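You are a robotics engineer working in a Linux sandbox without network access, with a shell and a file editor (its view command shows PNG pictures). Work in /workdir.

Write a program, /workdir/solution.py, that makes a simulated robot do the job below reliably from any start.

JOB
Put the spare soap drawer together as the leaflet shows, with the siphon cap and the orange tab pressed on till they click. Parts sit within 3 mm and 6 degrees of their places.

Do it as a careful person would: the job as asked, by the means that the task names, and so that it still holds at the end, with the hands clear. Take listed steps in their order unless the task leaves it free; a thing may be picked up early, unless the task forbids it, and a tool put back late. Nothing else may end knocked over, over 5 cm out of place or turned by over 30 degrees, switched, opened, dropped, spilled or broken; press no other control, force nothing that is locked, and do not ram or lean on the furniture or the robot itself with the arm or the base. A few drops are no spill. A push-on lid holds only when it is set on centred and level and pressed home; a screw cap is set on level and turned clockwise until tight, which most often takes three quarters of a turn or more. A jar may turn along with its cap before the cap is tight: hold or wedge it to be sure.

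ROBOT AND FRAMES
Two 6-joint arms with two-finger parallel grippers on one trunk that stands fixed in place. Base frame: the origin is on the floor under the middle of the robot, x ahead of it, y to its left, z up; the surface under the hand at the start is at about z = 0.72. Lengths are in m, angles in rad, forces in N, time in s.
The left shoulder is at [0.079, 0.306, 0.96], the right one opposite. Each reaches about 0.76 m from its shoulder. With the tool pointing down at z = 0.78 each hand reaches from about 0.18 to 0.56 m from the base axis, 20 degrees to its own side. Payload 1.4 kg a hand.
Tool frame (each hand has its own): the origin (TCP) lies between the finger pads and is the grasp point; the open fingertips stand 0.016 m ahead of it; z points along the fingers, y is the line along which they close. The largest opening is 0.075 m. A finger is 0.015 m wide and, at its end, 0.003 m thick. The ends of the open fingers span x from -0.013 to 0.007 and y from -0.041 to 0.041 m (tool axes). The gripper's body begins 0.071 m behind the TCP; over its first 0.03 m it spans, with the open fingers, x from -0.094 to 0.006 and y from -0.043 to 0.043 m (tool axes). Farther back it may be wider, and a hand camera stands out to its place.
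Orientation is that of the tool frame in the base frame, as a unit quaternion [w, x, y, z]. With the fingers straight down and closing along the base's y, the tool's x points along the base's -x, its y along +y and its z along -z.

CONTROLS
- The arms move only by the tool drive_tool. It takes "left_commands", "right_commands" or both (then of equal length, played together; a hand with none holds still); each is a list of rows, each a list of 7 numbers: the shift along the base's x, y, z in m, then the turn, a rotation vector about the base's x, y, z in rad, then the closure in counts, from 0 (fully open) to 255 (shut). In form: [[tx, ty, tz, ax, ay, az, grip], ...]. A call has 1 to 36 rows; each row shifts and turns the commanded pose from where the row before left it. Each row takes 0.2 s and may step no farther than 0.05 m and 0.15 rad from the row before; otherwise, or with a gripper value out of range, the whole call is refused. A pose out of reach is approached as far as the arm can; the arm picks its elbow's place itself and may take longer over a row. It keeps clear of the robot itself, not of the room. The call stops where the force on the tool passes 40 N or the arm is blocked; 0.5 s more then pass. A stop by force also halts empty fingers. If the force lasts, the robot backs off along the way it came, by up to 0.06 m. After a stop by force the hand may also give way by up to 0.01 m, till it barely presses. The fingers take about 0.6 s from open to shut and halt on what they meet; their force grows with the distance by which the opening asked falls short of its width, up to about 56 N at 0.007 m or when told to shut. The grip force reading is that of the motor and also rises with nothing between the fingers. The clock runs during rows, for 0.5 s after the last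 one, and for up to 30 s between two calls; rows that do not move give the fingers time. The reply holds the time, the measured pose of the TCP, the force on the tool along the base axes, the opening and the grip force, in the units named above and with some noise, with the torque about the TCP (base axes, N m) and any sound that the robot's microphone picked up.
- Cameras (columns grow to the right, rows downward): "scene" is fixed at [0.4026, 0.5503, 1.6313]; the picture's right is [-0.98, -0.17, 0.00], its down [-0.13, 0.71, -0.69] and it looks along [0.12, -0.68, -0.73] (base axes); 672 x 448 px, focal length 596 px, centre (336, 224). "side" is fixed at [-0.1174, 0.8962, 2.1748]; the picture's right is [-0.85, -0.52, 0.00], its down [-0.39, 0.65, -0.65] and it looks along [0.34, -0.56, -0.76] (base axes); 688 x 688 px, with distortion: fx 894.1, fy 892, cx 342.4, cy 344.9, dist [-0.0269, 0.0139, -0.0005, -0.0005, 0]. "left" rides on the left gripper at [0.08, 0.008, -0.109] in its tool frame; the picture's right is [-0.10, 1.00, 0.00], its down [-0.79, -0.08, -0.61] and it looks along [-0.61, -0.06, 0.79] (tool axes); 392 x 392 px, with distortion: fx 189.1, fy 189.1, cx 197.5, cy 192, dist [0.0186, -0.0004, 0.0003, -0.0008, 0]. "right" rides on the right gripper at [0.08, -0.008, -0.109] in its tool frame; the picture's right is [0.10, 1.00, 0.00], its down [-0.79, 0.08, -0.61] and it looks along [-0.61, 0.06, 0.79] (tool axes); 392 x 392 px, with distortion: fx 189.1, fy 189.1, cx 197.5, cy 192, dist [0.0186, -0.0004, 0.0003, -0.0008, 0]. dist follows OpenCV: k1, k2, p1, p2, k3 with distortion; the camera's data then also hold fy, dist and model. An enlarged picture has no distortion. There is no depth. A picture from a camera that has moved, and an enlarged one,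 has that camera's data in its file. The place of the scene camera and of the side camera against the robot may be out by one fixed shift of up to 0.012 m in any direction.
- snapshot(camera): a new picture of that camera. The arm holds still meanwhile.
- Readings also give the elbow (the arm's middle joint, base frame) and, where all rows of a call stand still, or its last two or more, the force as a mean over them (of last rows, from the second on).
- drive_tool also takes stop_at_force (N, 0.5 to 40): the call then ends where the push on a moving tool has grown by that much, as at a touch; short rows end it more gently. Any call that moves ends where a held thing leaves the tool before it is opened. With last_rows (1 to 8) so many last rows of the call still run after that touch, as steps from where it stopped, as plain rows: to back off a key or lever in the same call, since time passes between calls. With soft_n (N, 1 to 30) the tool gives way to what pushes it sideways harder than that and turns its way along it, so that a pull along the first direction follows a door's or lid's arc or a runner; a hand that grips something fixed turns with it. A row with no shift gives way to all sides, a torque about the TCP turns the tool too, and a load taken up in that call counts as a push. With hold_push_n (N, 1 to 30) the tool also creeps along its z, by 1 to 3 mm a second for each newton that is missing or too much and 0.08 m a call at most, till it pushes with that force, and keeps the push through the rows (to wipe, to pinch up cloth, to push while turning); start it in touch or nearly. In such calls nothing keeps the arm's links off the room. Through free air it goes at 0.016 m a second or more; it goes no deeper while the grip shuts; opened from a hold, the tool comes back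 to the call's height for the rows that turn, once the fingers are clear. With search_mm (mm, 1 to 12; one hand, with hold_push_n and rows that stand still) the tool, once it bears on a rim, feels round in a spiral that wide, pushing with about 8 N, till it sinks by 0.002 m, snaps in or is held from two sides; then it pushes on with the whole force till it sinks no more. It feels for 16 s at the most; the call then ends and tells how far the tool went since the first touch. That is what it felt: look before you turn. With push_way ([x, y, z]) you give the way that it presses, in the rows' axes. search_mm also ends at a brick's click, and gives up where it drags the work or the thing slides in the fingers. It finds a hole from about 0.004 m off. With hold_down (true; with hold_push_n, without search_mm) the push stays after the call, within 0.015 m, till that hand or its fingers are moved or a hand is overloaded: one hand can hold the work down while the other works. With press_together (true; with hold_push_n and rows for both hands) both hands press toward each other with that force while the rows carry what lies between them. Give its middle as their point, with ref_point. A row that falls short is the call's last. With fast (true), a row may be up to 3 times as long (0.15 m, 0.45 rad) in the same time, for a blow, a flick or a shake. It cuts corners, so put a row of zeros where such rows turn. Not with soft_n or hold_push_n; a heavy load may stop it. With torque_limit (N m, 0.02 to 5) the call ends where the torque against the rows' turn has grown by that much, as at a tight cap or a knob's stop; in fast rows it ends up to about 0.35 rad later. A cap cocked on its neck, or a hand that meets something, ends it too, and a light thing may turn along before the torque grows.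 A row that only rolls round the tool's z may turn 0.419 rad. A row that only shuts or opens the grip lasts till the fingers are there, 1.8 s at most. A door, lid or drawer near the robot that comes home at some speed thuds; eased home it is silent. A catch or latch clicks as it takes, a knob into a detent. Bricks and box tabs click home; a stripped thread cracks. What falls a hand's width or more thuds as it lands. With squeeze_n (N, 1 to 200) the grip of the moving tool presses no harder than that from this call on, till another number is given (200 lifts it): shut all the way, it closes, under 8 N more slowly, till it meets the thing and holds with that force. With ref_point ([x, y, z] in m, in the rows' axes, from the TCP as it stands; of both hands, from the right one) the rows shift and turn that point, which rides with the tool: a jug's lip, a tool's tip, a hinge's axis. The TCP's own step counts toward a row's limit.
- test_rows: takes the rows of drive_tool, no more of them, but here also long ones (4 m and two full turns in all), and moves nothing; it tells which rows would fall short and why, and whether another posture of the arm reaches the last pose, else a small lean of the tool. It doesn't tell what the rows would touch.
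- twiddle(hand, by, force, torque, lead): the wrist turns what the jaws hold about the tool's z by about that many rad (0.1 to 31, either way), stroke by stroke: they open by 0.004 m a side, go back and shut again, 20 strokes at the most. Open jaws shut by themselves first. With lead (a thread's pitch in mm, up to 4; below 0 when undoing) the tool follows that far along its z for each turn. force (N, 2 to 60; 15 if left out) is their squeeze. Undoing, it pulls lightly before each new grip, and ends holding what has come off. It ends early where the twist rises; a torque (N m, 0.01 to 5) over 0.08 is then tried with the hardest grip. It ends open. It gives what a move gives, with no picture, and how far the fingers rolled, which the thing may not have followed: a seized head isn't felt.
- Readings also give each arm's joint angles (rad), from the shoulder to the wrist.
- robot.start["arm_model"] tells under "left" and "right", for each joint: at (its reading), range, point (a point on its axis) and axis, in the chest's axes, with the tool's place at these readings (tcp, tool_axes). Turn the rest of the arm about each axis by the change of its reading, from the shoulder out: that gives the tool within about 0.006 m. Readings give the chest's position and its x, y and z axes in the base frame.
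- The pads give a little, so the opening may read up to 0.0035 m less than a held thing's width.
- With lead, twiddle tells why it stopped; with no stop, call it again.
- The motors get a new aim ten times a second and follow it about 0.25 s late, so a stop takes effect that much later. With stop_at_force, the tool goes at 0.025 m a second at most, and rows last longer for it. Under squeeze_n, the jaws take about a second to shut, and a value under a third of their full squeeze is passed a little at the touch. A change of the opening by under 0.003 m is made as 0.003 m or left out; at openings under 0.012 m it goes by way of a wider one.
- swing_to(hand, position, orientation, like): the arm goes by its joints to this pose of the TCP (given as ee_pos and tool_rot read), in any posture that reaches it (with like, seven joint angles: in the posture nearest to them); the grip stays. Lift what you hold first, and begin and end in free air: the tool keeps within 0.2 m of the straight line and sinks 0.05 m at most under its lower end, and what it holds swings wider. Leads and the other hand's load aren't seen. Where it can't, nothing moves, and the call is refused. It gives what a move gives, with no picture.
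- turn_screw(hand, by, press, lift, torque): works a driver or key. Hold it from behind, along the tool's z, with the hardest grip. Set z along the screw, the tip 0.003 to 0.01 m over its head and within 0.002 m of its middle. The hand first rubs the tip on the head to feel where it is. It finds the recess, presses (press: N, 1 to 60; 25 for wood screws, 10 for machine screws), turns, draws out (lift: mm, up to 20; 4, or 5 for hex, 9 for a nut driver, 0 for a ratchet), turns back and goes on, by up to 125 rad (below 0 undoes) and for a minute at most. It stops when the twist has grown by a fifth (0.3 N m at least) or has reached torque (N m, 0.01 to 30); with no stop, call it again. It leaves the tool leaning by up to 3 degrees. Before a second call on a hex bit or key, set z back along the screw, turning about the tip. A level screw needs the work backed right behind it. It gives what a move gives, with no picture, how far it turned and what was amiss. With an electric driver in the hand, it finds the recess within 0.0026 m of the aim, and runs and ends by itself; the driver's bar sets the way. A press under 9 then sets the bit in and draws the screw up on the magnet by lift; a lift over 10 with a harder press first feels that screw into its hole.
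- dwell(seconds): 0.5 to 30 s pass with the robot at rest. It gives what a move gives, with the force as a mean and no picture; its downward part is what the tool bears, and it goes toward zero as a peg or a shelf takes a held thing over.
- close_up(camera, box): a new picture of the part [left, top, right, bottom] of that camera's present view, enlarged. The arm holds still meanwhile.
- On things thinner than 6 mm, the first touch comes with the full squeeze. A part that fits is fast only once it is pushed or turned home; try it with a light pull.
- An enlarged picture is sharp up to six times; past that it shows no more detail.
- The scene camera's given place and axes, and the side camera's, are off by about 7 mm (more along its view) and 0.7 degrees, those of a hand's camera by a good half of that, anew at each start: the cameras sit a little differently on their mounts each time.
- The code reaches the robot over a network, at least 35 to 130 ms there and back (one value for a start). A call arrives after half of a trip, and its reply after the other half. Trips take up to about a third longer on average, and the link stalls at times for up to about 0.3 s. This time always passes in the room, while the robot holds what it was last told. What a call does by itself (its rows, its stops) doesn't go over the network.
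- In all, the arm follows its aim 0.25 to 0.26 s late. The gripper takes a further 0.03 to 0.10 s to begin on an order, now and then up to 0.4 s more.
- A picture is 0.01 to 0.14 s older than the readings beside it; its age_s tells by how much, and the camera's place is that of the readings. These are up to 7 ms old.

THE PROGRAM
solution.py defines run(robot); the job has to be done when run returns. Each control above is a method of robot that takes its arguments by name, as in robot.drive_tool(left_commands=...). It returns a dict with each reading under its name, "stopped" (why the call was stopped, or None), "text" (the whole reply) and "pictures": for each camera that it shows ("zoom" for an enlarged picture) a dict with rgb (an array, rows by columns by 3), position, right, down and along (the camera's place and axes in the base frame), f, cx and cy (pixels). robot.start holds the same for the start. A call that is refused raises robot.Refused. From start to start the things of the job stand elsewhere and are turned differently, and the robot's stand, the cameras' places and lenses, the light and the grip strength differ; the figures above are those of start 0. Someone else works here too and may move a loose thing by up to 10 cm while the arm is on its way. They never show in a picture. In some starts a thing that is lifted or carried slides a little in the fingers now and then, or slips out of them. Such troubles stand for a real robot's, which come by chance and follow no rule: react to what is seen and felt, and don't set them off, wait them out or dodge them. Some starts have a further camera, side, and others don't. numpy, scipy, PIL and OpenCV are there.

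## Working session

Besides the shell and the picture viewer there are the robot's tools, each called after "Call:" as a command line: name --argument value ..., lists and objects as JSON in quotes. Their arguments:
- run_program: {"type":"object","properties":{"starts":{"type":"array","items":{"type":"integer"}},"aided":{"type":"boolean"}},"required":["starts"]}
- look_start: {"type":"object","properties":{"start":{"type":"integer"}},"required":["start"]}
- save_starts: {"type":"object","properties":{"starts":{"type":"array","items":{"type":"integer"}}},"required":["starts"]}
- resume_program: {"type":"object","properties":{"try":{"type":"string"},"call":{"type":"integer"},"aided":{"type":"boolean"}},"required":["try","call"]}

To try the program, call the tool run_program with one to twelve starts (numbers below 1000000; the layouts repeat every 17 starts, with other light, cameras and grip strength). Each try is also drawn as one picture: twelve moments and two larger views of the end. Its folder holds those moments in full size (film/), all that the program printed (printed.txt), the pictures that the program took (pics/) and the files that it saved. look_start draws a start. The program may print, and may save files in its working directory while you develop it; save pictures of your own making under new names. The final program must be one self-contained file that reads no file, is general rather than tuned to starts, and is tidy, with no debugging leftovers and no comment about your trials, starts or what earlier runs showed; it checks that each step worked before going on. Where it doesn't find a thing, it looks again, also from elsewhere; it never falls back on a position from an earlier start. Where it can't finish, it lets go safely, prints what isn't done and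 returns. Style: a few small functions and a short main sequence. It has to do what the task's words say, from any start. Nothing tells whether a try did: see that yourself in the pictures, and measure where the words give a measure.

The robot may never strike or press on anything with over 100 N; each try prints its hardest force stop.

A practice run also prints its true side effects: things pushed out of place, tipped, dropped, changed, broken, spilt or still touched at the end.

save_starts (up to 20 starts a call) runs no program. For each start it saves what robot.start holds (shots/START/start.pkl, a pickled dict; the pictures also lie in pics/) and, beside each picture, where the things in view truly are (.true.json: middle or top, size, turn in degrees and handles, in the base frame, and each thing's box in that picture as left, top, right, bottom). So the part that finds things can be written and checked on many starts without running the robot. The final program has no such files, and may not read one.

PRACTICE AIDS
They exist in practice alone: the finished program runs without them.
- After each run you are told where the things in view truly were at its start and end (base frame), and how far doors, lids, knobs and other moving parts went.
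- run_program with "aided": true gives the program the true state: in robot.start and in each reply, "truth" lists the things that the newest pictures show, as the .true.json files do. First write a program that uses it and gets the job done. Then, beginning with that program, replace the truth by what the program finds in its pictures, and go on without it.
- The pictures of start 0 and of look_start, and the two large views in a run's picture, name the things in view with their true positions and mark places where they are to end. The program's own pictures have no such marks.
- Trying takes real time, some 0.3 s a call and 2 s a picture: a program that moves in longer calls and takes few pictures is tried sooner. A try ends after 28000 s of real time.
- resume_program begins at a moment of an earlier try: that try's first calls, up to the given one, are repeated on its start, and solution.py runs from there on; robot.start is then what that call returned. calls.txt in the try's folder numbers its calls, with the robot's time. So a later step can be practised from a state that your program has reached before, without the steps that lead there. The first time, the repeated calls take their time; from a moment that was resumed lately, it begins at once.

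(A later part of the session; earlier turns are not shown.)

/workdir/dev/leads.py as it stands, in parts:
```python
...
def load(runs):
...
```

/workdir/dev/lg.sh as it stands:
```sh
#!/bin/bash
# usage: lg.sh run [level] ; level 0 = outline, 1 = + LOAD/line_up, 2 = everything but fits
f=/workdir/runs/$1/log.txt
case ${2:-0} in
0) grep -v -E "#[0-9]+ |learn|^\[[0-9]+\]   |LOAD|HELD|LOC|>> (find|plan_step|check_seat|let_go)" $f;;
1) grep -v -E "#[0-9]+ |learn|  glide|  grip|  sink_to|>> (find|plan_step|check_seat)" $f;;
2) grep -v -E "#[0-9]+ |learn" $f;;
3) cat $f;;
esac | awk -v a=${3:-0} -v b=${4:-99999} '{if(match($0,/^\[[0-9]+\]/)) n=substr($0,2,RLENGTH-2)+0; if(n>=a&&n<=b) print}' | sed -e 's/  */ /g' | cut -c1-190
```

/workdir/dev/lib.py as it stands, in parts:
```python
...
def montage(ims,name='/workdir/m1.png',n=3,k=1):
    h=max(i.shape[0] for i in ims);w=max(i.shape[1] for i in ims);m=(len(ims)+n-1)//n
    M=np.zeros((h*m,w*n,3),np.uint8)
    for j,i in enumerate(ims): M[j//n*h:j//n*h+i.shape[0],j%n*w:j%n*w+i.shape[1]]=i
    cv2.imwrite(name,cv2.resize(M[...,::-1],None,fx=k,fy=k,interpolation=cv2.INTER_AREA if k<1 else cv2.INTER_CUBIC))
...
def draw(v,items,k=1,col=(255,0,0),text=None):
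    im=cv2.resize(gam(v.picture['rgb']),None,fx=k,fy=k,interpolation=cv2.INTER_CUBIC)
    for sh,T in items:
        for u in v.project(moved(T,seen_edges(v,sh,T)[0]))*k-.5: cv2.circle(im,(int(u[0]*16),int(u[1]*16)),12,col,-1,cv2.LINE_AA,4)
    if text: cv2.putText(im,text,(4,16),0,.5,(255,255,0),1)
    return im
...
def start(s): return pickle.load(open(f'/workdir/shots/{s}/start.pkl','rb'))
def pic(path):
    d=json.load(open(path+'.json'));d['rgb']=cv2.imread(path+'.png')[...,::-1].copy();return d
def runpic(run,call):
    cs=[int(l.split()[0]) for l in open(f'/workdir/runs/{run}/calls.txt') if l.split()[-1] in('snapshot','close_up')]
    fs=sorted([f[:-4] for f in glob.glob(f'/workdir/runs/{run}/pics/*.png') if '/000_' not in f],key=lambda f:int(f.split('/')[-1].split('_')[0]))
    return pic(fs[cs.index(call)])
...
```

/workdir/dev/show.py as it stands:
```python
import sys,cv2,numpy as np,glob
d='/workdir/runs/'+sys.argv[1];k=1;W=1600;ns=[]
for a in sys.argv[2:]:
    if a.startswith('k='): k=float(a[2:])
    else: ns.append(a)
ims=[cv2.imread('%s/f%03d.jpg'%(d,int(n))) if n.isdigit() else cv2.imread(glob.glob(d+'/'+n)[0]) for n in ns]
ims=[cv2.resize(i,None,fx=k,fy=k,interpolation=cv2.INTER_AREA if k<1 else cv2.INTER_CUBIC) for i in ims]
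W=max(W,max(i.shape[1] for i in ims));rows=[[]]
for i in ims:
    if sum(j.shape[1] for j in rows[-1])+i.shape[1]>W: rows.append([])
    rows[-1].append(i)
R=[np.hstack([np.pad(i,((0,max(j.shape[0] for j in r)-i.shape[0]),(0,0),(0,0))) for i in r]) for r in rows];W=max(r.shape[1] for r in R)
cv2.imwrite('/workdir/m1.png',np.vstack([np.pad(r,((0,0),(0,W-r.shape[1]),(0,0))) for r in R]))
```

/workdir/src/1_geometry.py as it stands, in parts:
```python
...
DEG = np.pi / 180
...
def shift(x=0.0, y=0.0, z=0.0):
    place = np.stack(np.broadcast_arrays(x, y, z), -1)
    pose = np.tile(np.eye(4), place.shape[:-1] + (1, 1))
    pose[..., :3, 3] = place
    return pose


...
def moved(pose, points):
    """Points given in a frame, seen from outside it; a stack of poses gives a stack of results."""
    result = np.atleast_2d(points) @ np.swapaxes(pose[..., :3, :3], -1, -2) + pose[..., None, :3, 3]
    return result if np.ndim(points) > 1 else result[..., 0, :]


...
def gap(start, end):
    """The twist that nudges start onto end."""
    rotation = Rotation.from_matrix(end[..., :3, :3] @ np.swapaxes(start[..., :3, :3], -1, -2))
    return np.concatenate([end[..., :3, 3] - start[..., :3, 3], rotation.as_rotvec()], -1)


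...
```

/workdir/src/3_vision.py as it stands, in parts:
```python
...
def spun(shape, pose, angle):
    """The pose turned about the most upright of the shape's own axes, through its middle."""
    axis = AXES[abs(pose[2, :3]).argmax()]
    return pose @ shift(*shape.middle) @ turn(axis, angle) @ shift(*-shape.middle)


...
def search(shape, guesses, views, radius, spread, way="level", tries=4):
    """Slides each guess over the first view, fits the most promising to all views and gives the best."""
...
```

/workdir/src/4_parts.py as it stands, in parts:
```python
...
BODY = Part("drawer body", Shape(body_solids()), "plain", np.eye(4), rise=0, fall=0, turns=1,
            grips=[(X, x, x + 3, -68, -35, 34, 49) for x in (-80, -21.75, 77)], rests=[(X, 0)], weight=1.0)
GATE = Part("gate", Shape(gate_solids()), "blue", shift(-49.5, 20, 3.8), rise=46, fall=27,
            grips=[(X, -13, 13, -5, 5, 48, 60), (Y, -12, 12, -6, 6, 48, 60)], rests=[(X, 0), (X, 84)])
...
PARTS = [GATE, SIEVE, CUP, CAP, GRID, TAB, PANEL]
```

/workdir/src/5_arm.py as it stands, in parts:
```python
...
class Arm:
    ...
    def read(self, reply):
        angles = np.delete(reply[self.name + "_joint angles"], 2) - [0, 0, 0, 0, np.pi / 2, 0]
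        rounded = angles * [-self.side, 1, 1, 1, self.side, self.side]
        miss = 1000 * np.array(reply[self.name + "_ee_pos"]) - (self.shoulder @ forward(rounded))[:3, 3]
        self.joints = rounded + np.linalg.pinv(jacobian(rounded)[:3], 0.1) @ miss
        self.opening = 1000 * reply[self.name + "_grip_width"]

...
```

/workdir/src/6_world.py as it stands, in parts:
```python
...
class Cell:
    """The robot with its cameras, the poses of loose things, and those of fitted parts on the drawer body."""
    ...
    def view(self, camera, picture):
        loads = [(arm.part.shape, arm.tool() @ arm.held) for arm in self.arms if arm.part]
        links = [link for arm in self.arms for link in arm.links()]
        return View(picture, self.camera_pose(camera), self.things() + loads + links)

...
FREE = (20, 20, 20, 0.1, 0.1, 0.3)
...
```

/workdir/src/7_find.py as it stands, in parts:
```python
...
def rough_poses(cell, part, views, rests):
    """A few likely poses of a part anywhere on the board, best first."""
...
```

View /workdir/m2.png

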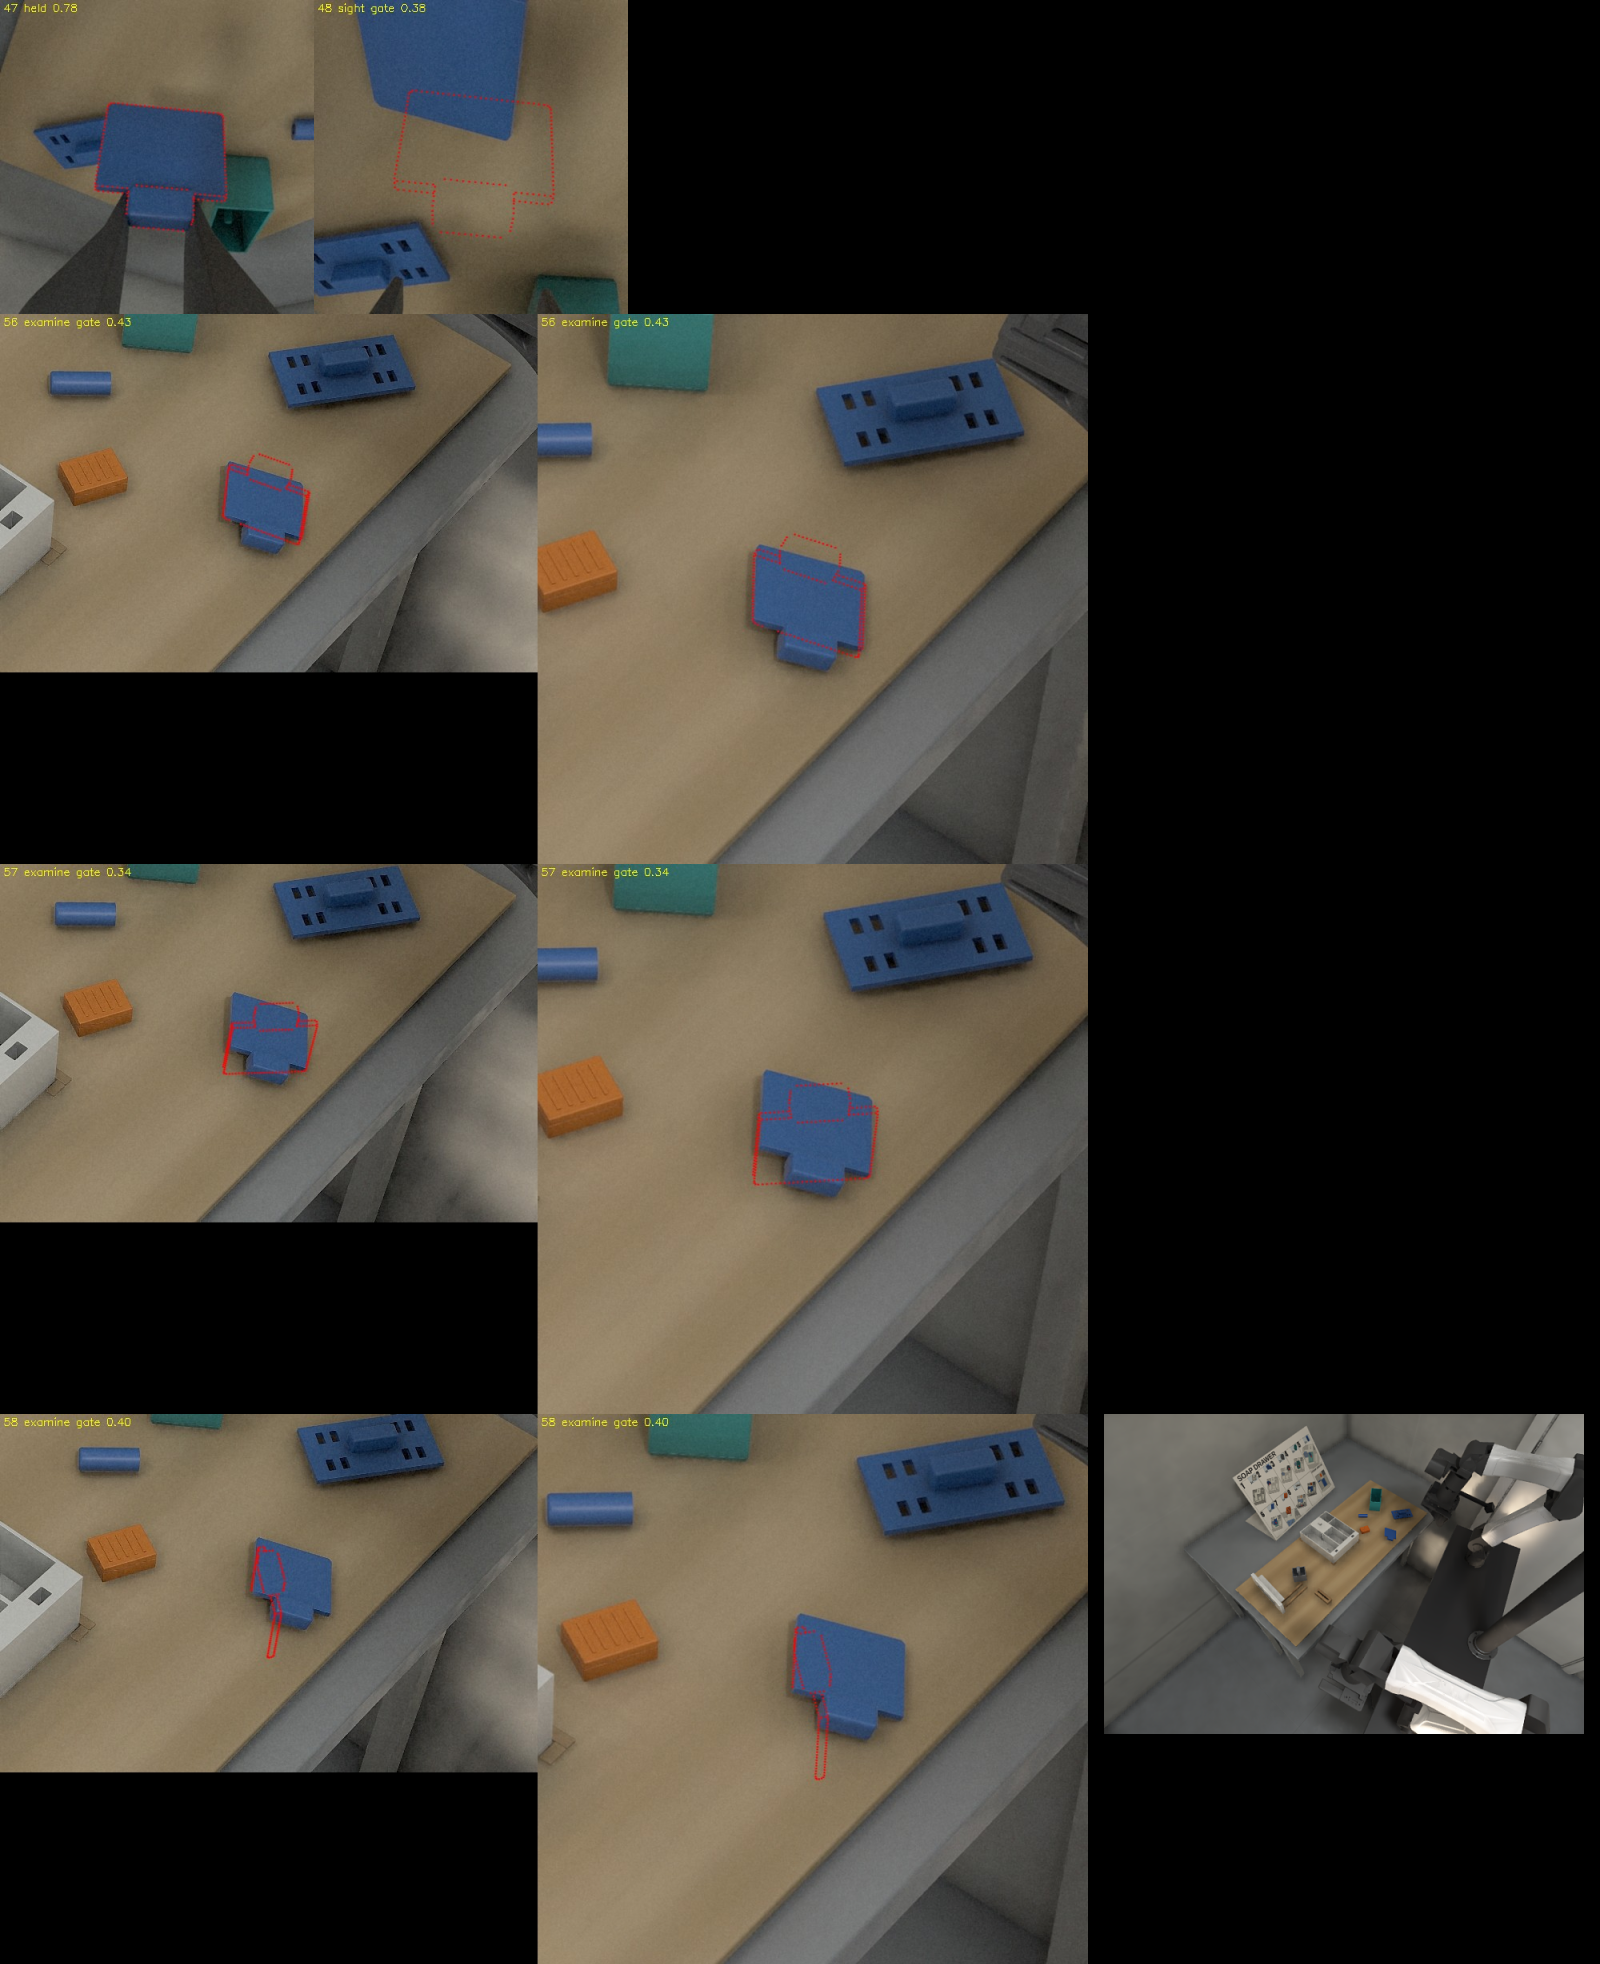

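```bash
cd /workdir; python3 dev/show.py 024_start17 35 36 37 38 39 pics/$(ls runs/024_start17/pics | grep png | sed -n 62p) k=1.0; ls runs/024_start17/pics | grep png | sed -n '58,75p' | tr '\n' ' '; for d in runs/0{19,20,21,24}_*; do echo -n "$d "; awk '/plan_step gate/{g=1} g&&/<< plan_step/{p=$0} g&&/HELD/{print p; print $0; exit}' $d/log.txt | sed 's/  */ /g' | cut -c1-100 | tr '\n' ' '; echo; done
```

```text
098_zoom.png 102_zoom.png 107_scene.png 108_side.png 109_zoom.png 118_zoom.png 119_scene.png 120_side.png 122_scene.png 123_side.png 124_zoom.png 125_zoom.png 126_zoom.png 127_zoom.png 128_zoom.png 129_zoom.png 130_zoom.png 131_zoom.png runs/019_start12 
runs/019_start3 
runs/020_start12 
runs/020_start2 
runs/020_start6 
runs/021_start0 
runs/021_start1 
runs/021_start11 [93] << plan_step right tilt 62 w 26.0 cost 2.4 None q [ 0.55 0.96 1.57 -0.33 0.7 0.42] [106] HELD f62 0.83 0.83 [ 0.4 -0. -0.7 -0.3 -2.1 0.1] open 25.2 
runs/021_start13 [66] << plan_step right tilt 51 w 26.0 cost 3.1 None q [0.65 1.17 0.98 0.27 0.53 0.43] [83] HELD f38 0.92 0.92 [ 0.7 -0.1 -0.6 0.3 -2.7 0.7] open 25.2 
runs/021_start4 [67] << plan_step left tilt 27 w 12.0 cost 1.3 None q [ 0.07 0.18 2.55 -0.04 -0. 0.04] [80] HELD f40 0.89 0.89 [ 0.9 -0. -1.1 -0.1 1.2 0. ] open 11.2 
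runs/021_start5 [66] << plan_step left tilt 65 w 26.0 cost 2.6 None q [-0.04 0.67 2.1 -0.18 -1.1 -0.97] [80] HELD f44 0.91 0.91 [ 0.4 -0.2 -1.6 0.3 -4.9 0.1] open 25.4 
runs/021_start7 
runs/021_start9 [63] << plan_step left tilt 33 w 26.0 cost 1.9 None q [ 0.03 0.57 1.9 0.72 -0.58 -1.73] [80] HELD f38 0.66/0.84/0.84 0.84 [ 0.7 -0. -1.9 0.3 -6.6 0. ] open 25.2 
runs/024_start1 [65] << plan_step left tilt 60 w 26.0 cost 2.4 None q [ 0.14 0.93 1.45 0.88 -1.06 -1.65] [81] HELD f41 0.77/0.77/0.77 0.77 [ 0.4 -0.1 -2.2 -0. -7.4 0.3] open 25.3 
runs/024_start11 [65] << plan_step right tilt 51 w 26.0 cost 2.2 None q [0.6 0.99 1.33 0.07 0.57 0.51] [80] HELD f39 0.89 0.89 [ 2.7 -0.1 -3.4 -0.2 -5.6 -0.2] open 25.2 
runs/024_start17 [68] << plan_step right tilt 36 w 26.0 cost 2.1 None q [0.58 0.93 1.29 0.38 0.47 0.64] [84] HELD f39 0.63/0.90/0.90 0.90 [ 0.7 -0. -2. -0.2 -8.9 0.1] open 25.2 
runs/024_start24 [63] << plan_step left tilt 51 w 26.0 cost 2.2 None q [ 0.18 0.63 1.94 0.66 -0.86 -1.58] [77] HELD f38 0.75/0.75/0.75 0.75 [ 1.4 -0.1 -2.9 0.2 -3.6 0. ] open 25.2 
runs/024_start5 [66] << plan_step left tilt 65 w 26.0 cost 2.9 None q [-0.04 0.67 2.1 -0.19 -1.1 -0.96] [80] HELD f44 0.91 0.91 [ 1.4 -0.1 -3.4 0.2 -5.4 0.3] open 25.4 
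runs/024_start9 [63] << plan_step left tilt 33 w 26.0 cost 2.1 None q [ 0.03 0.57 1.91 0.71 -0.58 -1.72] [103] HELD f40 0.80/0.79/0.80 0.80 [-0.3 0.1 -1.1 -0.3 5.2 -0.3] open 25.2 
```

View /workdir/m1.png

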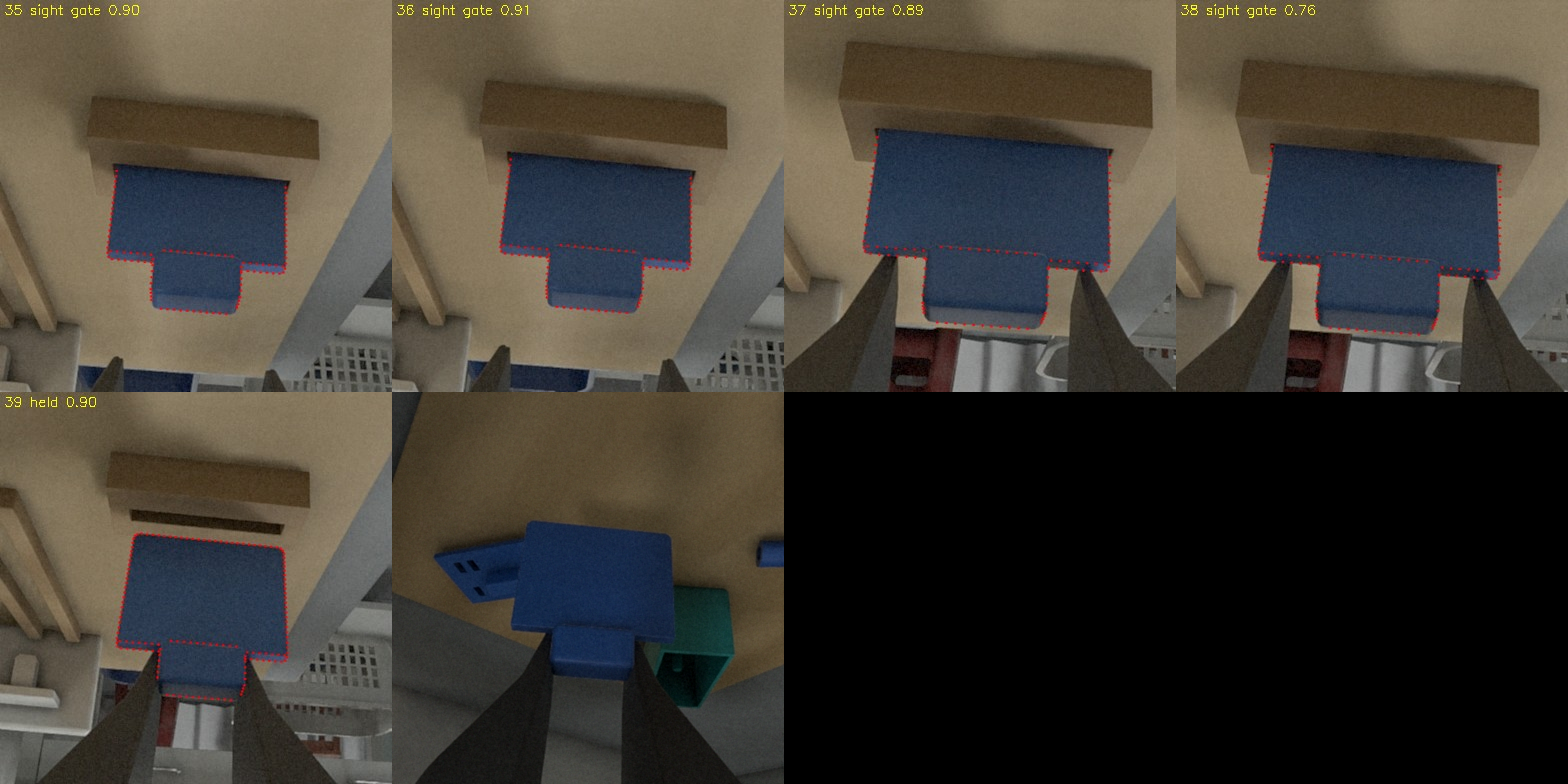

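```bash
cd /workdir; cat dev/lib.py; python3 - <<'EOF'
import cv2,numpy as np
ims=[cv2.imread('runs/024_start17/f%03d.jpg'%n) for n in range(60,68)]
o=[cv2.resize(i[340:560,672+220:672+440],None,fx=1.7,fy=1.7) for i in ims]
cv2.imwrite('m1.png',np.vstack([np.hstack(o[:4]),np.hstack(o[4:])]))
EOF
```

```text
import glob,pickle,json,time,sys,os
for _f in sorted(glob.glob('/workdir/src/*.py')): exec(compile(open(_f).read(),_f,'exec'))
np.set_printoptions(precision=2,suppress=True,linewidth=190)
def montage(ims,name='/workdir/m1.png',n=3,k=1):
    h=max(i.shape[0] for i in ims);w=max(i.shape[1] for i in ims);m=(len(ims)+n-1)//n
    M=np.zeros((h*m,w*n,3),np.uint8)
    for j,i in enumerate(ims): M[j//n*h:j//n*h+i.shape[0],j%n*w:j%n*w+i.shape[1]]=i
    cv2.imwrite(name,cv2.resize(M[...,::-1],None,fx=k,fy=k,interpolation=cv2.INTER_AREA if k<1 else cv2.INTER_CUBIC))
def gam(i,g=.7): return (255*(i/255.)**g).astype(np.uint8)
def draw(v,items,k=1,col=(255,0,0),text=None):
    im=cv2.resize(gam(v.picture['rgb']),None,fx=k,fy=k,interpolation=cv2.INTER_CUBIC)
    for sh,T in items:
        for u in v.project(moved(T,seen_edges(v,sh,T)[0]))*k-.5: cv2.circle(im,(int(u[0]*16),int(u[1]*16)),12,col,-1,cv2.LINE_AA,4)
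    if text: cv2.putText(im,text,(4,16),0,.5,(255,255,0),1)
    return im
def truth(s):
    d={}
    for f in glob.glob(f'/workdir/shots/{s}/pics/*.true.json'):
        for t in json.load(open(f))['things']: d[t['name'].split()[-1]]=t
    g=d['gate'];B=shift(*g['centre'][:2]*np.array([1e3,1e3]),729)@turn(Z,g['yaw']*DEG)@shift(170,-220.5)@turn(Z,-90*DEG)
    if 'body' in d: B[:2,3]=np.array(d['body']['centre'][:2])*1e3
    out={}
    for k,t in d.items():
        if k in('gate','sieve','cup','cap','grid','tab','panel'):
            T=shift(t['centre'][0]*1e3,t['centre'][1]*1e3,729)@turn(Z,t['yaw']*DEG)
            if k=='panel': T=T@shift(0,-3)
            if k=='cap': T=T@shift(0,0,t['centre'][2]*1e3-729)@turn(Y,90*DEG)@shift(0,0,-20.5)
            out[k]=inv(B)@T
    return B,out,d
def start(s): return pickle.load(open(f'/workdir/shots/{s}/start.pkl','rb'))
def pic(path):
    d=json.load(open(path+'.json'));d['rgb']=cv2.imread(path+'.png')[...,::-1].copy();return d
def runpic(run,call):
    cs=[int(l.split()[0]) for l in open(f'/workdir/runs/{run}/calls.txt') if l.split()[-1] in('snapshot','close_up')]
    fs=sorted([f[:-4] for f in glob.glob(f'/workdir/runs/{run}/pics/*.png') if '/000_' not in f],key=lambda f:int(f.split('/')[-1].split('_')[0]))
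    return pic(fs[cs.index(call)])
def runview(run,call):
    p=runpic(run,call);B=truth(int(run.split('start')[1])%17)[0];return View(p,inv(B)@reported_pose(p))
def bodyview(run,call):
    v=runview(run,call);s=search(BODY.shape,along_sight(v,BODY.shape,np.eye(4),range(-30,31,10),range(-6,7,2)),[v],50,FREE,level=False,tries=5)
    return View(v.picture,inv(s.pose)@v.pose,[(BODY.shape,np.eye(4))])
def fitdims(make,p,groups,n=3):
    """groups: list of [views, pose]; Gauss-Newton on the score of dims by coordinate search"""
    def cost(p):
        sh=Shape(make(*p));c=[]
        for g in groups:
            T=fit(sh,g[1],g[0],.6,FREE).pose
            for v in g[0]:
                m=match(Sighting(v,sh,T,[1]),T,np.zeros((1,6)),.5)
                if m: r,_,t=m(np.zeros((1,6)));c.append(t/(1+6*r*r))
        return -np.concatenate(c).mean()
    p=np.array(p,float);c=cost(p)
    for st in (1,.5,.25)[:n]:
        for i in range(len(p)):
            for d in (st,-st):
                for _ in range(6):
                    q=p.copy();q[i]+=d;k=cost(q)
                    if k<c-1e-4: p,c=q,k
                    else: break
        print(st,p,round(c,3))
    return p
```

View /workdir/m1.png

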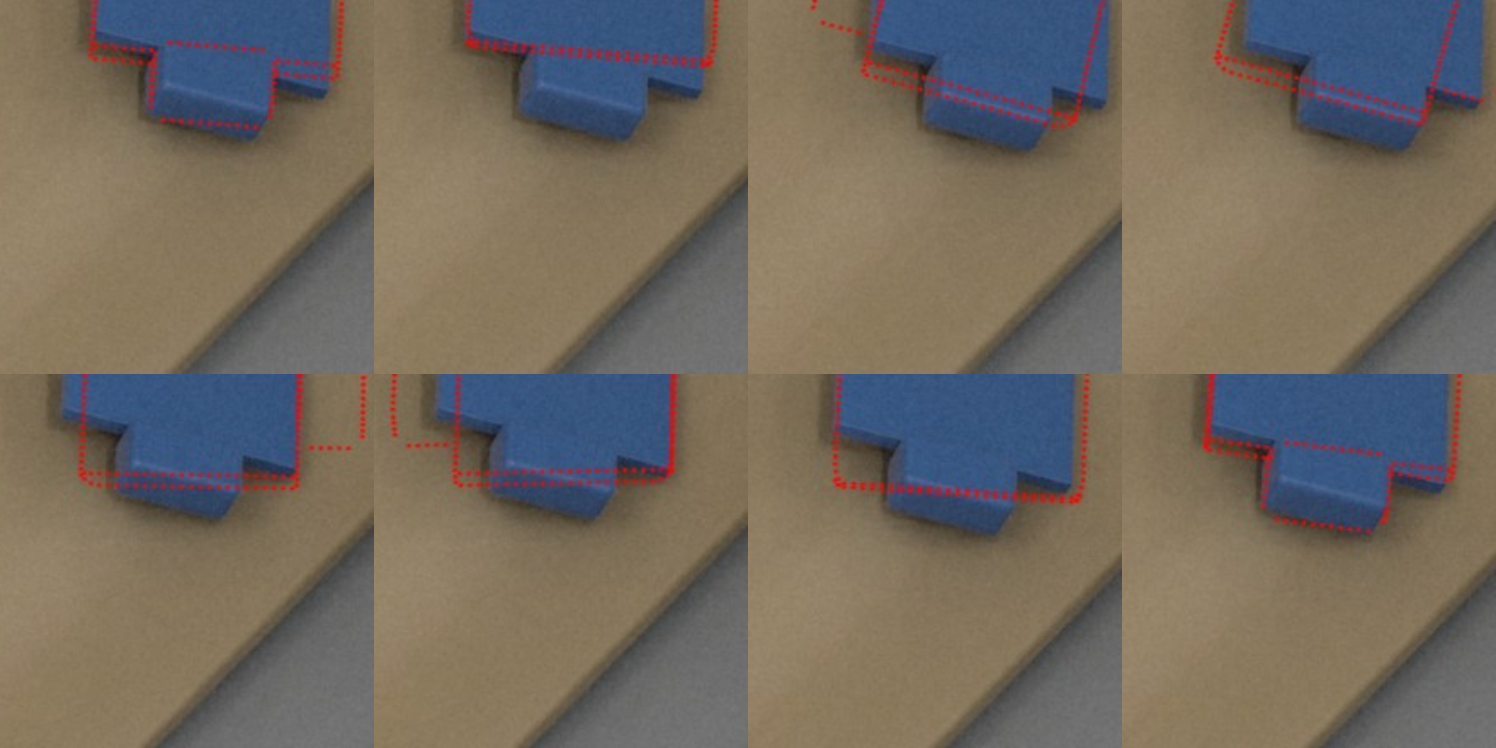

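```bash
cd /workdir; cat >> dev/lib.py <<'EOF'
class _Replay:
    def __init__(s,run):
        s.start=dict(start(int(run.split('start')[1])%17));s.start['pictures']={f.split('_')[-1][:-4]:pic(f[:-4]) for f in glob.glob(f'/workdir/runs/{run}/pics/000_*.png')}
def restore(run,call,kind=None):
    """Cell in the last dumped state at or before the call"""
    S=[s for s in pickle.load(open(f'/workdir/runs/{run}/states.pkl','rb')) if s['call']<=call and kind in(None,s['kind'])][-1];st=S['state']
    c=Cell(_Replay(run));P={p.name:p for p in [*PARTS,BODY]}
    c.cameras=st['cameras'];c.origin=st['origin'];c.poses={P[k]:v for k,v in st['poses'].items()};c.done={P[k]:v for k,v in st['done'].items()};c.known_heading={P[k] for k in st['known']}
    for a,d in zip(c.arms,st['arms']): vars(a).update(d);a.part=P.get(d['part'])
    return c
def camof(run,call):
    p=runpic(run,call);R=_Replay(run).start['pictures']
    for k in('scene','side'):
        if k in R and np.allclose(R[k]['position'],p['position'],atol=1e-3): return k
def cview(c,run,call): return c.view(camof(run,call),runpic(run,call))
def g_(a,b): return np.round(gap(a,b)*np.repeat([1,1/DEG],3),1)
EOF
cat > /tmp/t.py <<'EOF'
exec(open('dev/lib.py').read())
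run='024_start17';c=restore(run,98)
V=[cview(c,run,k) for k in (112,113)]
W=[cview(c,run,k) for k in (102,103)]
print(GATE.shape.size,GATE.rests[1],moved(GATE.rests[1],GATE.shape.middle))
R=rough_poses(c,GATE,W,GATE.rests[1:])
for T in R: print(moved(T,GATE.shape.middle),np.arctan2(T[1,2],T[0,2])/DEG)
T=R[0];best=max((search(GATE.shape,[shift(z=z)@spun(GATE.shape,T,a*DEG)],V,10,FREE) for a in range(-40,41,5) for z in (0,5)),key=evidence)
print(best.score,g_(T,best.pose),best.pose,moved(best.pose,GATE.shape.middle))
montage([draw(v,[(GATE.shape,best.pose)]) for v in V],n=2)
EOF
python3 /tmp/t.py
```

```text
82.08507781564198 [[ 1.    0.    0.    0.  ]
 [ 0.    0.1  -0.99 30.33]
 [ 0.    0.99  0.1   1.68]
 [ 0.    0.    0.    1.  ]] [0.   0.   4.86]
[ 197.63 -179.03    4.86] -148.46192014043618
[ 196.7  -171.94    4.86] 111.02538657304255
[ 199.9  -182.74    4.86] -56.495768904492905
[ 201.74 -175.84    4.86] 35.640866608151576
0.75807136 [-6.7 -1.3  9.2 17.1  4.6  2.5] [[   0.55    0.17   -0.82  216.73]
 [  -0.79   -0.23   -0.57 -164.46]
 [  -0.29    0.96    0.01   10.86]
 [   0.      0.      0.      1.  ]] [ 191.76 -181.96   11.08]
```

View /workdir/m1.png

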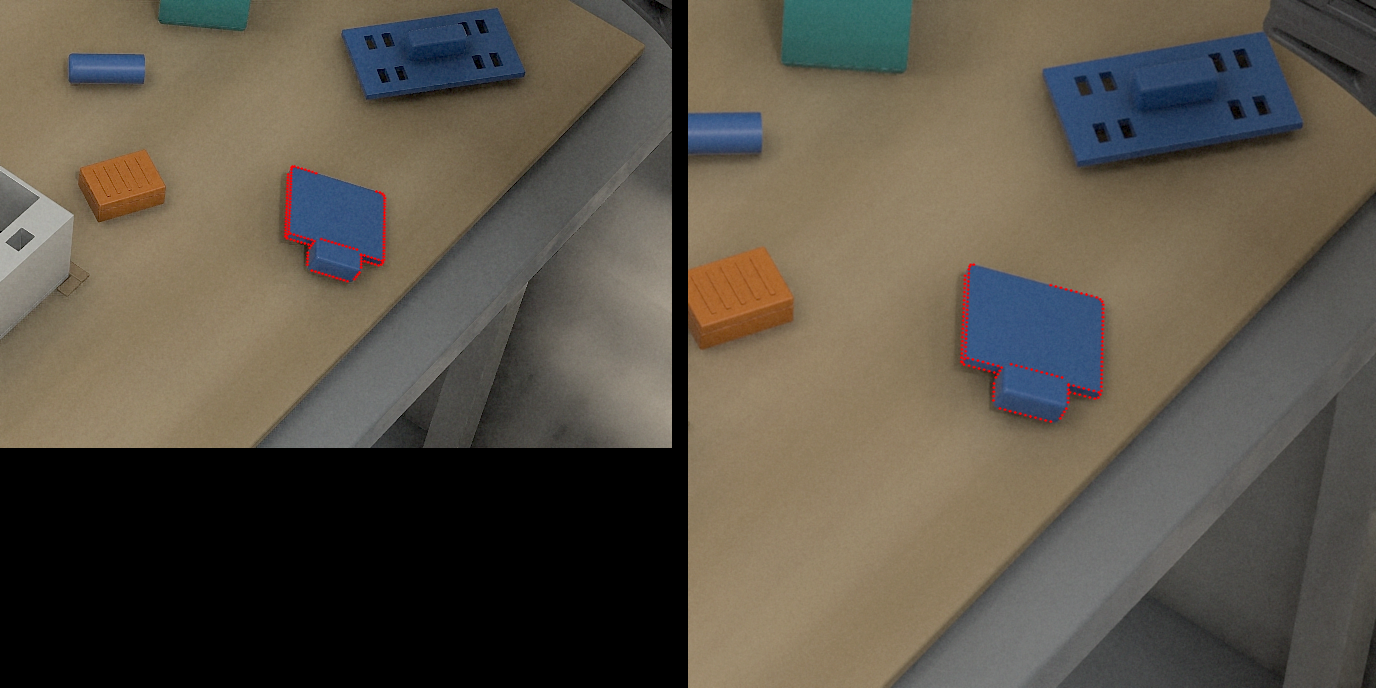

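```bash
cd /workdir; grep -l SLIP runs/*/log.txt; grep -c CATCHUP runs/024*/log.txt; dev/lg.sh 024_start5 0 66 343 | grep -v TEXT | head -60; dev/lg.sh 024_start5 3 195 250 | grep -E "grid|ADV|body" | head -30
```

```text
runs/024_start1/log.txt:0
runs/024_start11/log.txt:0
runs/024_start17/log.txt:0
runs/024_start24/log.txt:0
runs/024_start5/log.txt:0
runs/024_start9/log.txt:0
[66] << find sieve [ -95.04 -149.97 31.5 ] err [0.24 0.46 0.5 ] -0.1
[66] << plan_step left tilt 65 w 26.0 cost 2.9 None q [-0.04 0.67 2.1 -0.19 -1.1 -0.96]
[66] >> take
[80] >> seat left
[118] << check_seat gate MISFIT [-0.4 -0.2 -0.4 -0.3 -0.8 0.2]
[118] ADV sieve t=509
[120] >> take
[138] >> set_down left
[151] ADV sieve t=609
[153] >> take
[176] >> drag right
[188] << find drawer body [ 0.31 -65.7 30.99] err [ 0.31 -65.7 0.99] 0.1
[188] ADV sieve t=798
[190] << plan_step right tilt 48 w 24.0 cost 2.5 None q [ 0.71 1. 1.27 -0.01 -0.12 -0.19]
[190] >> take
[203] >> seat right
[242] << check_seat sieve MISFIT [-0.2 -0.1 0.2 -0.2 0.1 0.2]
[242] ADV cup t=1029
Trying again: the grid is not to be found.
[292] ADV cup t=1319
Stopped: the grid is not to be found. Not done: cup, cap, grid, tab, panel
real 1601 s, cpu 213, 343 calls
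[208] #139 anchored fit body 0.88 1201 [ 0.3 0.3 -0.2 -0. -0. -0. ]
[208] #140 anchored fit body 0.85 400 [-0.6 1.4 1. 0.2 0.1 -0. ]
[215] #144 anchored fit body 0.90 1138 [ 0.1 -0. -0.1 0. -0. -0. ]
[215] #145 anchored fit body 0.85 416 [ 1.4 3.2 0.2 0.5 -0.1 -0.1]
[225] #149 anchored fit body 0.89 1137 [ 0. -0. -0. 0. -0. 0.]
[225] #150 anchored fit body 0.79 385 [ 0.6 -1.1 -1.7 -0.9 -0.1 0.4]
[230] #154 anchored fit body 0.90 1133 [-0. 0. 0.1 0. 0. 0. ]
[230] #155 anchored fit body 0.88 387 [ 0.5 0. 1. 0. 0.1 -0.1]
[236] #159 anchored fit body 0.89 1134 [-0.3 -1.6 0. -0. -0. -0.9]
[236] #160 anchored fit body 0.81 412 [-0.7 -1.5 0.5 -0. 0.1 -1. ]
[240] #163 anchored fit body 0.88 443 [-1.3 -1.1 -0.1 -0. -0. -0.3]
[242] #164 anchored fit body 0.90 1199 [-0.7 -0.2 0.1 -0. 0. 0.4]
[242] ADV cup t=1029
[244] #167 has_left fit body 0.78 2283 [-0.5 -0.4 0.1 0.1 0.2 -0.2]
[244] #168 has_left fit grid 0.53 674 [-0.2 -0.1 0. 0.1 0.2 -0.3]
[246] #169 examine search grid 0.61 677 [ 4.6 4.9 -1.5 0.2 -0.1 7.1]
[246] >> find grid
```

```bash
cd /workdir; dev/lg.sh 024_start11 2 112 200 | grep -v -E "TEXT|LOAD|LOC" | head -75
```

```text
[112] >> take
[116] grip calls 1 30.0 ->30.0
[118] glide calls 1 by [ -1.6 -1.6 -43.2] miss [ 0.6 0.1 -1.5 -0.2 -0.3 0.2]
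[120] glide calls 1 by [ -0.6 -1.1 -22.1] miss [-0.5 0.6 3.1 0. -0.1 -0.3]
[121] glide calls 1 by [ 0.5 -0.6 -10.1] miss [ 0.2 1.5 0.4 0.2 0.1 -0.4]
[121] sink_to calls 0 by -0.4 short 0.4
[123] grip calls 1 0 ->13.7
[124] glide calls 1 by [ 0. 0. 25.] miss [ 2. -4.3 -9.1 -1.1 -0.8 0.1]
[125] HELD f80 0.74/0.74/0.74 0.75 [-0.4 -0. 0.1 -0.2 0.1 0.2] open 13.7
[125] >> set_down right
[126] glide calls 1 by [ 0. 0. 60.] miss [ 3.5 -1.9 -11.2 -1. -1.2 -0.4]
[130] HELD f87 0.81 0.81 [ 0.2 -0. -0. 0.2 -0. -0.2] open 13.7
[131] glide calls 1 by [ -2.5 1.1 -62.5] miss [ 3.3 -3. -5.7 -1.1 -0.7 -0.2]
[132] glide calls 1 by [-3.3 3. -4.3] miss [-0.8 -0.3 1.4 0.1 0.2 0.3]
[135] sink_to calls 3 by -5.4 short 4.9
[135] >> let_go right
[136] grip calls 1 32 ->31.7
[137] glide calls 1 by [ 0. 0. 35.] miss [-1.2 1.3 1.1 0.3 0.3 -0. ]
[138] ADV sieve t=512
[140] >> plan_step sieve
[140] << plan_step left tilt 57 w 40.8 cost 8.1 [ 111.14 -128.56 0. ] q [-0.21 1.18 1.14 -0.17 -0.34 -0.15]
[140] >> take
[141] glide calls 1 by [ 0. 0. 45.] miss [-0.6 0.8 1.6 0.4 0.4 -0. ]
[147] grip calls 1 56.8 ->57.1
[149] glide calls 1 by [ 0.9 -5.2 -39.8] miss [-0.2 -0.2 1. 0.1 0. 0.1]
[151] glide calls 1 by [ 0.6 -0.2 -23.9] miss [-0.4 -0.5 0.1 -0.3 0.1 -0. ]
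[152] glide calls 1 by [ 0.4 0.5 -7.1] miss [ 0.1 -0.1 1.4 -0. 0. 0. ]
[152] sink_to calls 0 by -1.4 short 1.4
[154] grip calls 1 0 ->40.3
[155] glide calls 1 by [ 0. 0. 25.] miss [ 0.3 -2.8 -7.9 -0.8 0. -0. ]
[156] HELD f104 0.76/0.76/0.76 0.76 [-0.1 0.1 0.1 0.4 0.2 0. ] open 40.3
[156] >> set_down left
[157] glide calls 1 by [ 0. 0. 65.] miss [-0.5 -3.6 -8.5 -1.1 -0.1 0. ]
[161] HELD f111 0.73/0.73/0.73 0.73 [ 0.1 -0. -0.1 0.3 -0.2 0.1] open 40.3
[162] glide calls 1 by [ 2.1 3.7 -63. ] miss [ 0.9 -1.4 -2.6 -0.6 0.4 -0.2]
[163] glide calls 1 by [-0.9 1.4 -7.4] miss [ 1.3 1.1 2.3 0.1 -0.1 -0.1]
[166] sink_to calls 3 by -6.3 short 5.2
[166] >> let_go left
[167] grip calls 1 59 ->59.3
[168] glide calls 1 by [ 0. 0. 35.] miss [ 1.7 2. 0.4 0.5 -0.4 0. ]
[169] ADV sieve t=623
[171] >> plan_step sieve
[171] << plan_step right tilt 42 w 24.0 cost 2.2 None q [ 0.33 0.64 1.82 0.51 -0.7 -1.33]
[171] >> take
[172] glide calls 1 by [ 0. 0. 30.] miss [ 1.3 0.7 -1.4 0.2 -0.1 -0. ]
[177] grip calls 1 40.0 ->39.6
[179] glide calls 1 by [ 4.3 -6.9 -6.7] miss [-0.2 -1.6 -0.8 -0.5 -0.4 0.1]
[181] glide calls 1 by [ -0.8 1.3 -22.2] miss [-0.7 1.1 0. 0.2 0.3 -0.1]
[182] glide calls 1 by [ 0.7 -1.1 -7. ] miss [-0.6 0.3 -0.6 0.4 0.3 0. ]
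[182] sink_to calls 0 by 0.6 short -0.6
[184] grip calls 1 0 ->35.0
[185] grip calls 1 40.0 ->40.1
Trying again: the fingers did not close on the sieve as planned.
[185] ADV sieve t=673
[187] >> find sieve
[188] glide calls 1 by [ 0. 0. 35.] miss [-0.3 -0.2 0.7 0.2 0.1 0. ]
[193] << find sieve [ 112.99 -124.74 31.06] err [1. 0.27 0.06] 0.3
[193] >> plan_step sieve
[193] << plan_step right tilt 42 w 24.0 cost 2.2 None q [ 0.33 0.65 1.8 0.52 -0.7 -1.34]
[193] >> take
[197] grip calls 1 40.0 ->40.1
[199] glide calls 1 by [ 2.1 -3.1 -6.3] miss [-0.3 -0.3 0.4 0.2 0.3 -0.1]
```

```bash
cd /workdir; dev/lg.sh 024_start11 3 177 184 | grep sight; n=$(dev/lg.sh 024_start11 3 177 184 | grep sight | tail -1 | sed 's/.*#\([0-9]*\).*/\1/'); dev/lg.sh 024_start9 3 240 400 | grep -E "check_head|examine.*cap|ADV|<< |>> (take|set)" | head -24;  m=$(dev/lg.sh 024_start9 3 300 400 | grep -E "examine.*cap" | sed -n '1p;3p;5p;7p;9p;11p' | sed 's/.*#\([0-9]*\).*/\1/'); python3 dev/show.py 024_start9 $m; cp m1.png m2.png; python3 dev/show.py 024_start11 $((n-1)) $n k=1.6
```

```text
[178] #125 sight search sieve 0.82 250 [-0.5 -0.2 -3.3 -0.5 0.2 4. ]
[180] #126 sight search sieve 0.81 248 [-0.9 -0.5 0.1 -0.2 -0. 4.1]
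[183] #127 sight search sieve 0.71 241 [-0.3 -0.6 -0. -0.1 0.1 3.7]
[286] << check_seat cup MISFIT [ 0.5 0.4 0.1 -0. -0. -0. ]
[286] ADV cap t=1074
[288] >> check_heading cap
[291] #176 examine search cap 0.00 0 [-2.6 -4.5 -0. -0.2 0.1 14.7]
[291] #177 examine search cap 0.00 0 [ 2.6 4.5 0. -0.2 0.1 14.7]
[296] #178 examine search cap 0.92 146 [-5.9 -6. -0.3 -0.5 -0.7 23.2]
[296] #179 examine search cap 0.86 109 [ 2.6 8.1 0.1 -0.2 -0.3 23.4]
[296] << find cap [-104.92 -37.78 7.99] err [ 0.31 -1.22 -0.01] 268.2
[298] #180 examine search cap 0.00 0 [-2.6 -4.5 -0. -0.2 0.1 14.7]
[298] #181 examine search cap 0.00 0 [-33.3 2.2 -1.2 -0. -0.1 -0.1]
[303] #182 examine search cap 0.92 146 [-5.9 -6. -0.3 -0.4 -0.7 23.1]
[303] #183 examine search cap 0.87 109 [ 2.6 8.1 0.1 -0.2 -0.3 23.4]
[303] << find cap [-104.92 -37.78 7.99] err [ 0.31 -1.22 -0.01] 268.2
[305] #184 examine search cap 0.00 0 [-2.6 -4.5 -0. -0.2 0.1 14.7]
[305] #185 examine search cap 0.00 0 [ 2.6 4.5 0. -0.2 0.1 14.7]
[310] #186 examine search cap 0.92 146 [-5.9 -6. -0.3 -0.5 -0.7 23.2]
[310] #187 examine search cap 0.85 109 [ 2.6 8.1 0.1 -0.2 -0.4 23.4]
[310] << find cap [-104.92 -37.78 7.98] err [ 0.31 -1.22 -0.02] 268.2
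[312] #188 examine search cap 0.00 0 [-2.6 -4.5 -0. -0.2 0.1 14.7]
[312] #189 examine search cap 0.00 0 [ 2.6 4.5 0. -0.2 0.1 14.7]
[317] #190 examine search cap 0.92 146 [-5.9 -6. -0.3 -0.5 -0.7 23.2]
[317] #191 examine search cap 0.87 109 [ 2.6 8.1 0.1 -0.2 -0.3 23.4]
[317] << find cap [-104.92 -37.78 7.99] err [ 0.31 -1.22 -0.01] 268.2
[319] #192 examine search cap 0.00 0 [-2.6 -4.5 -0. -0.2 0.1 14.7]
```

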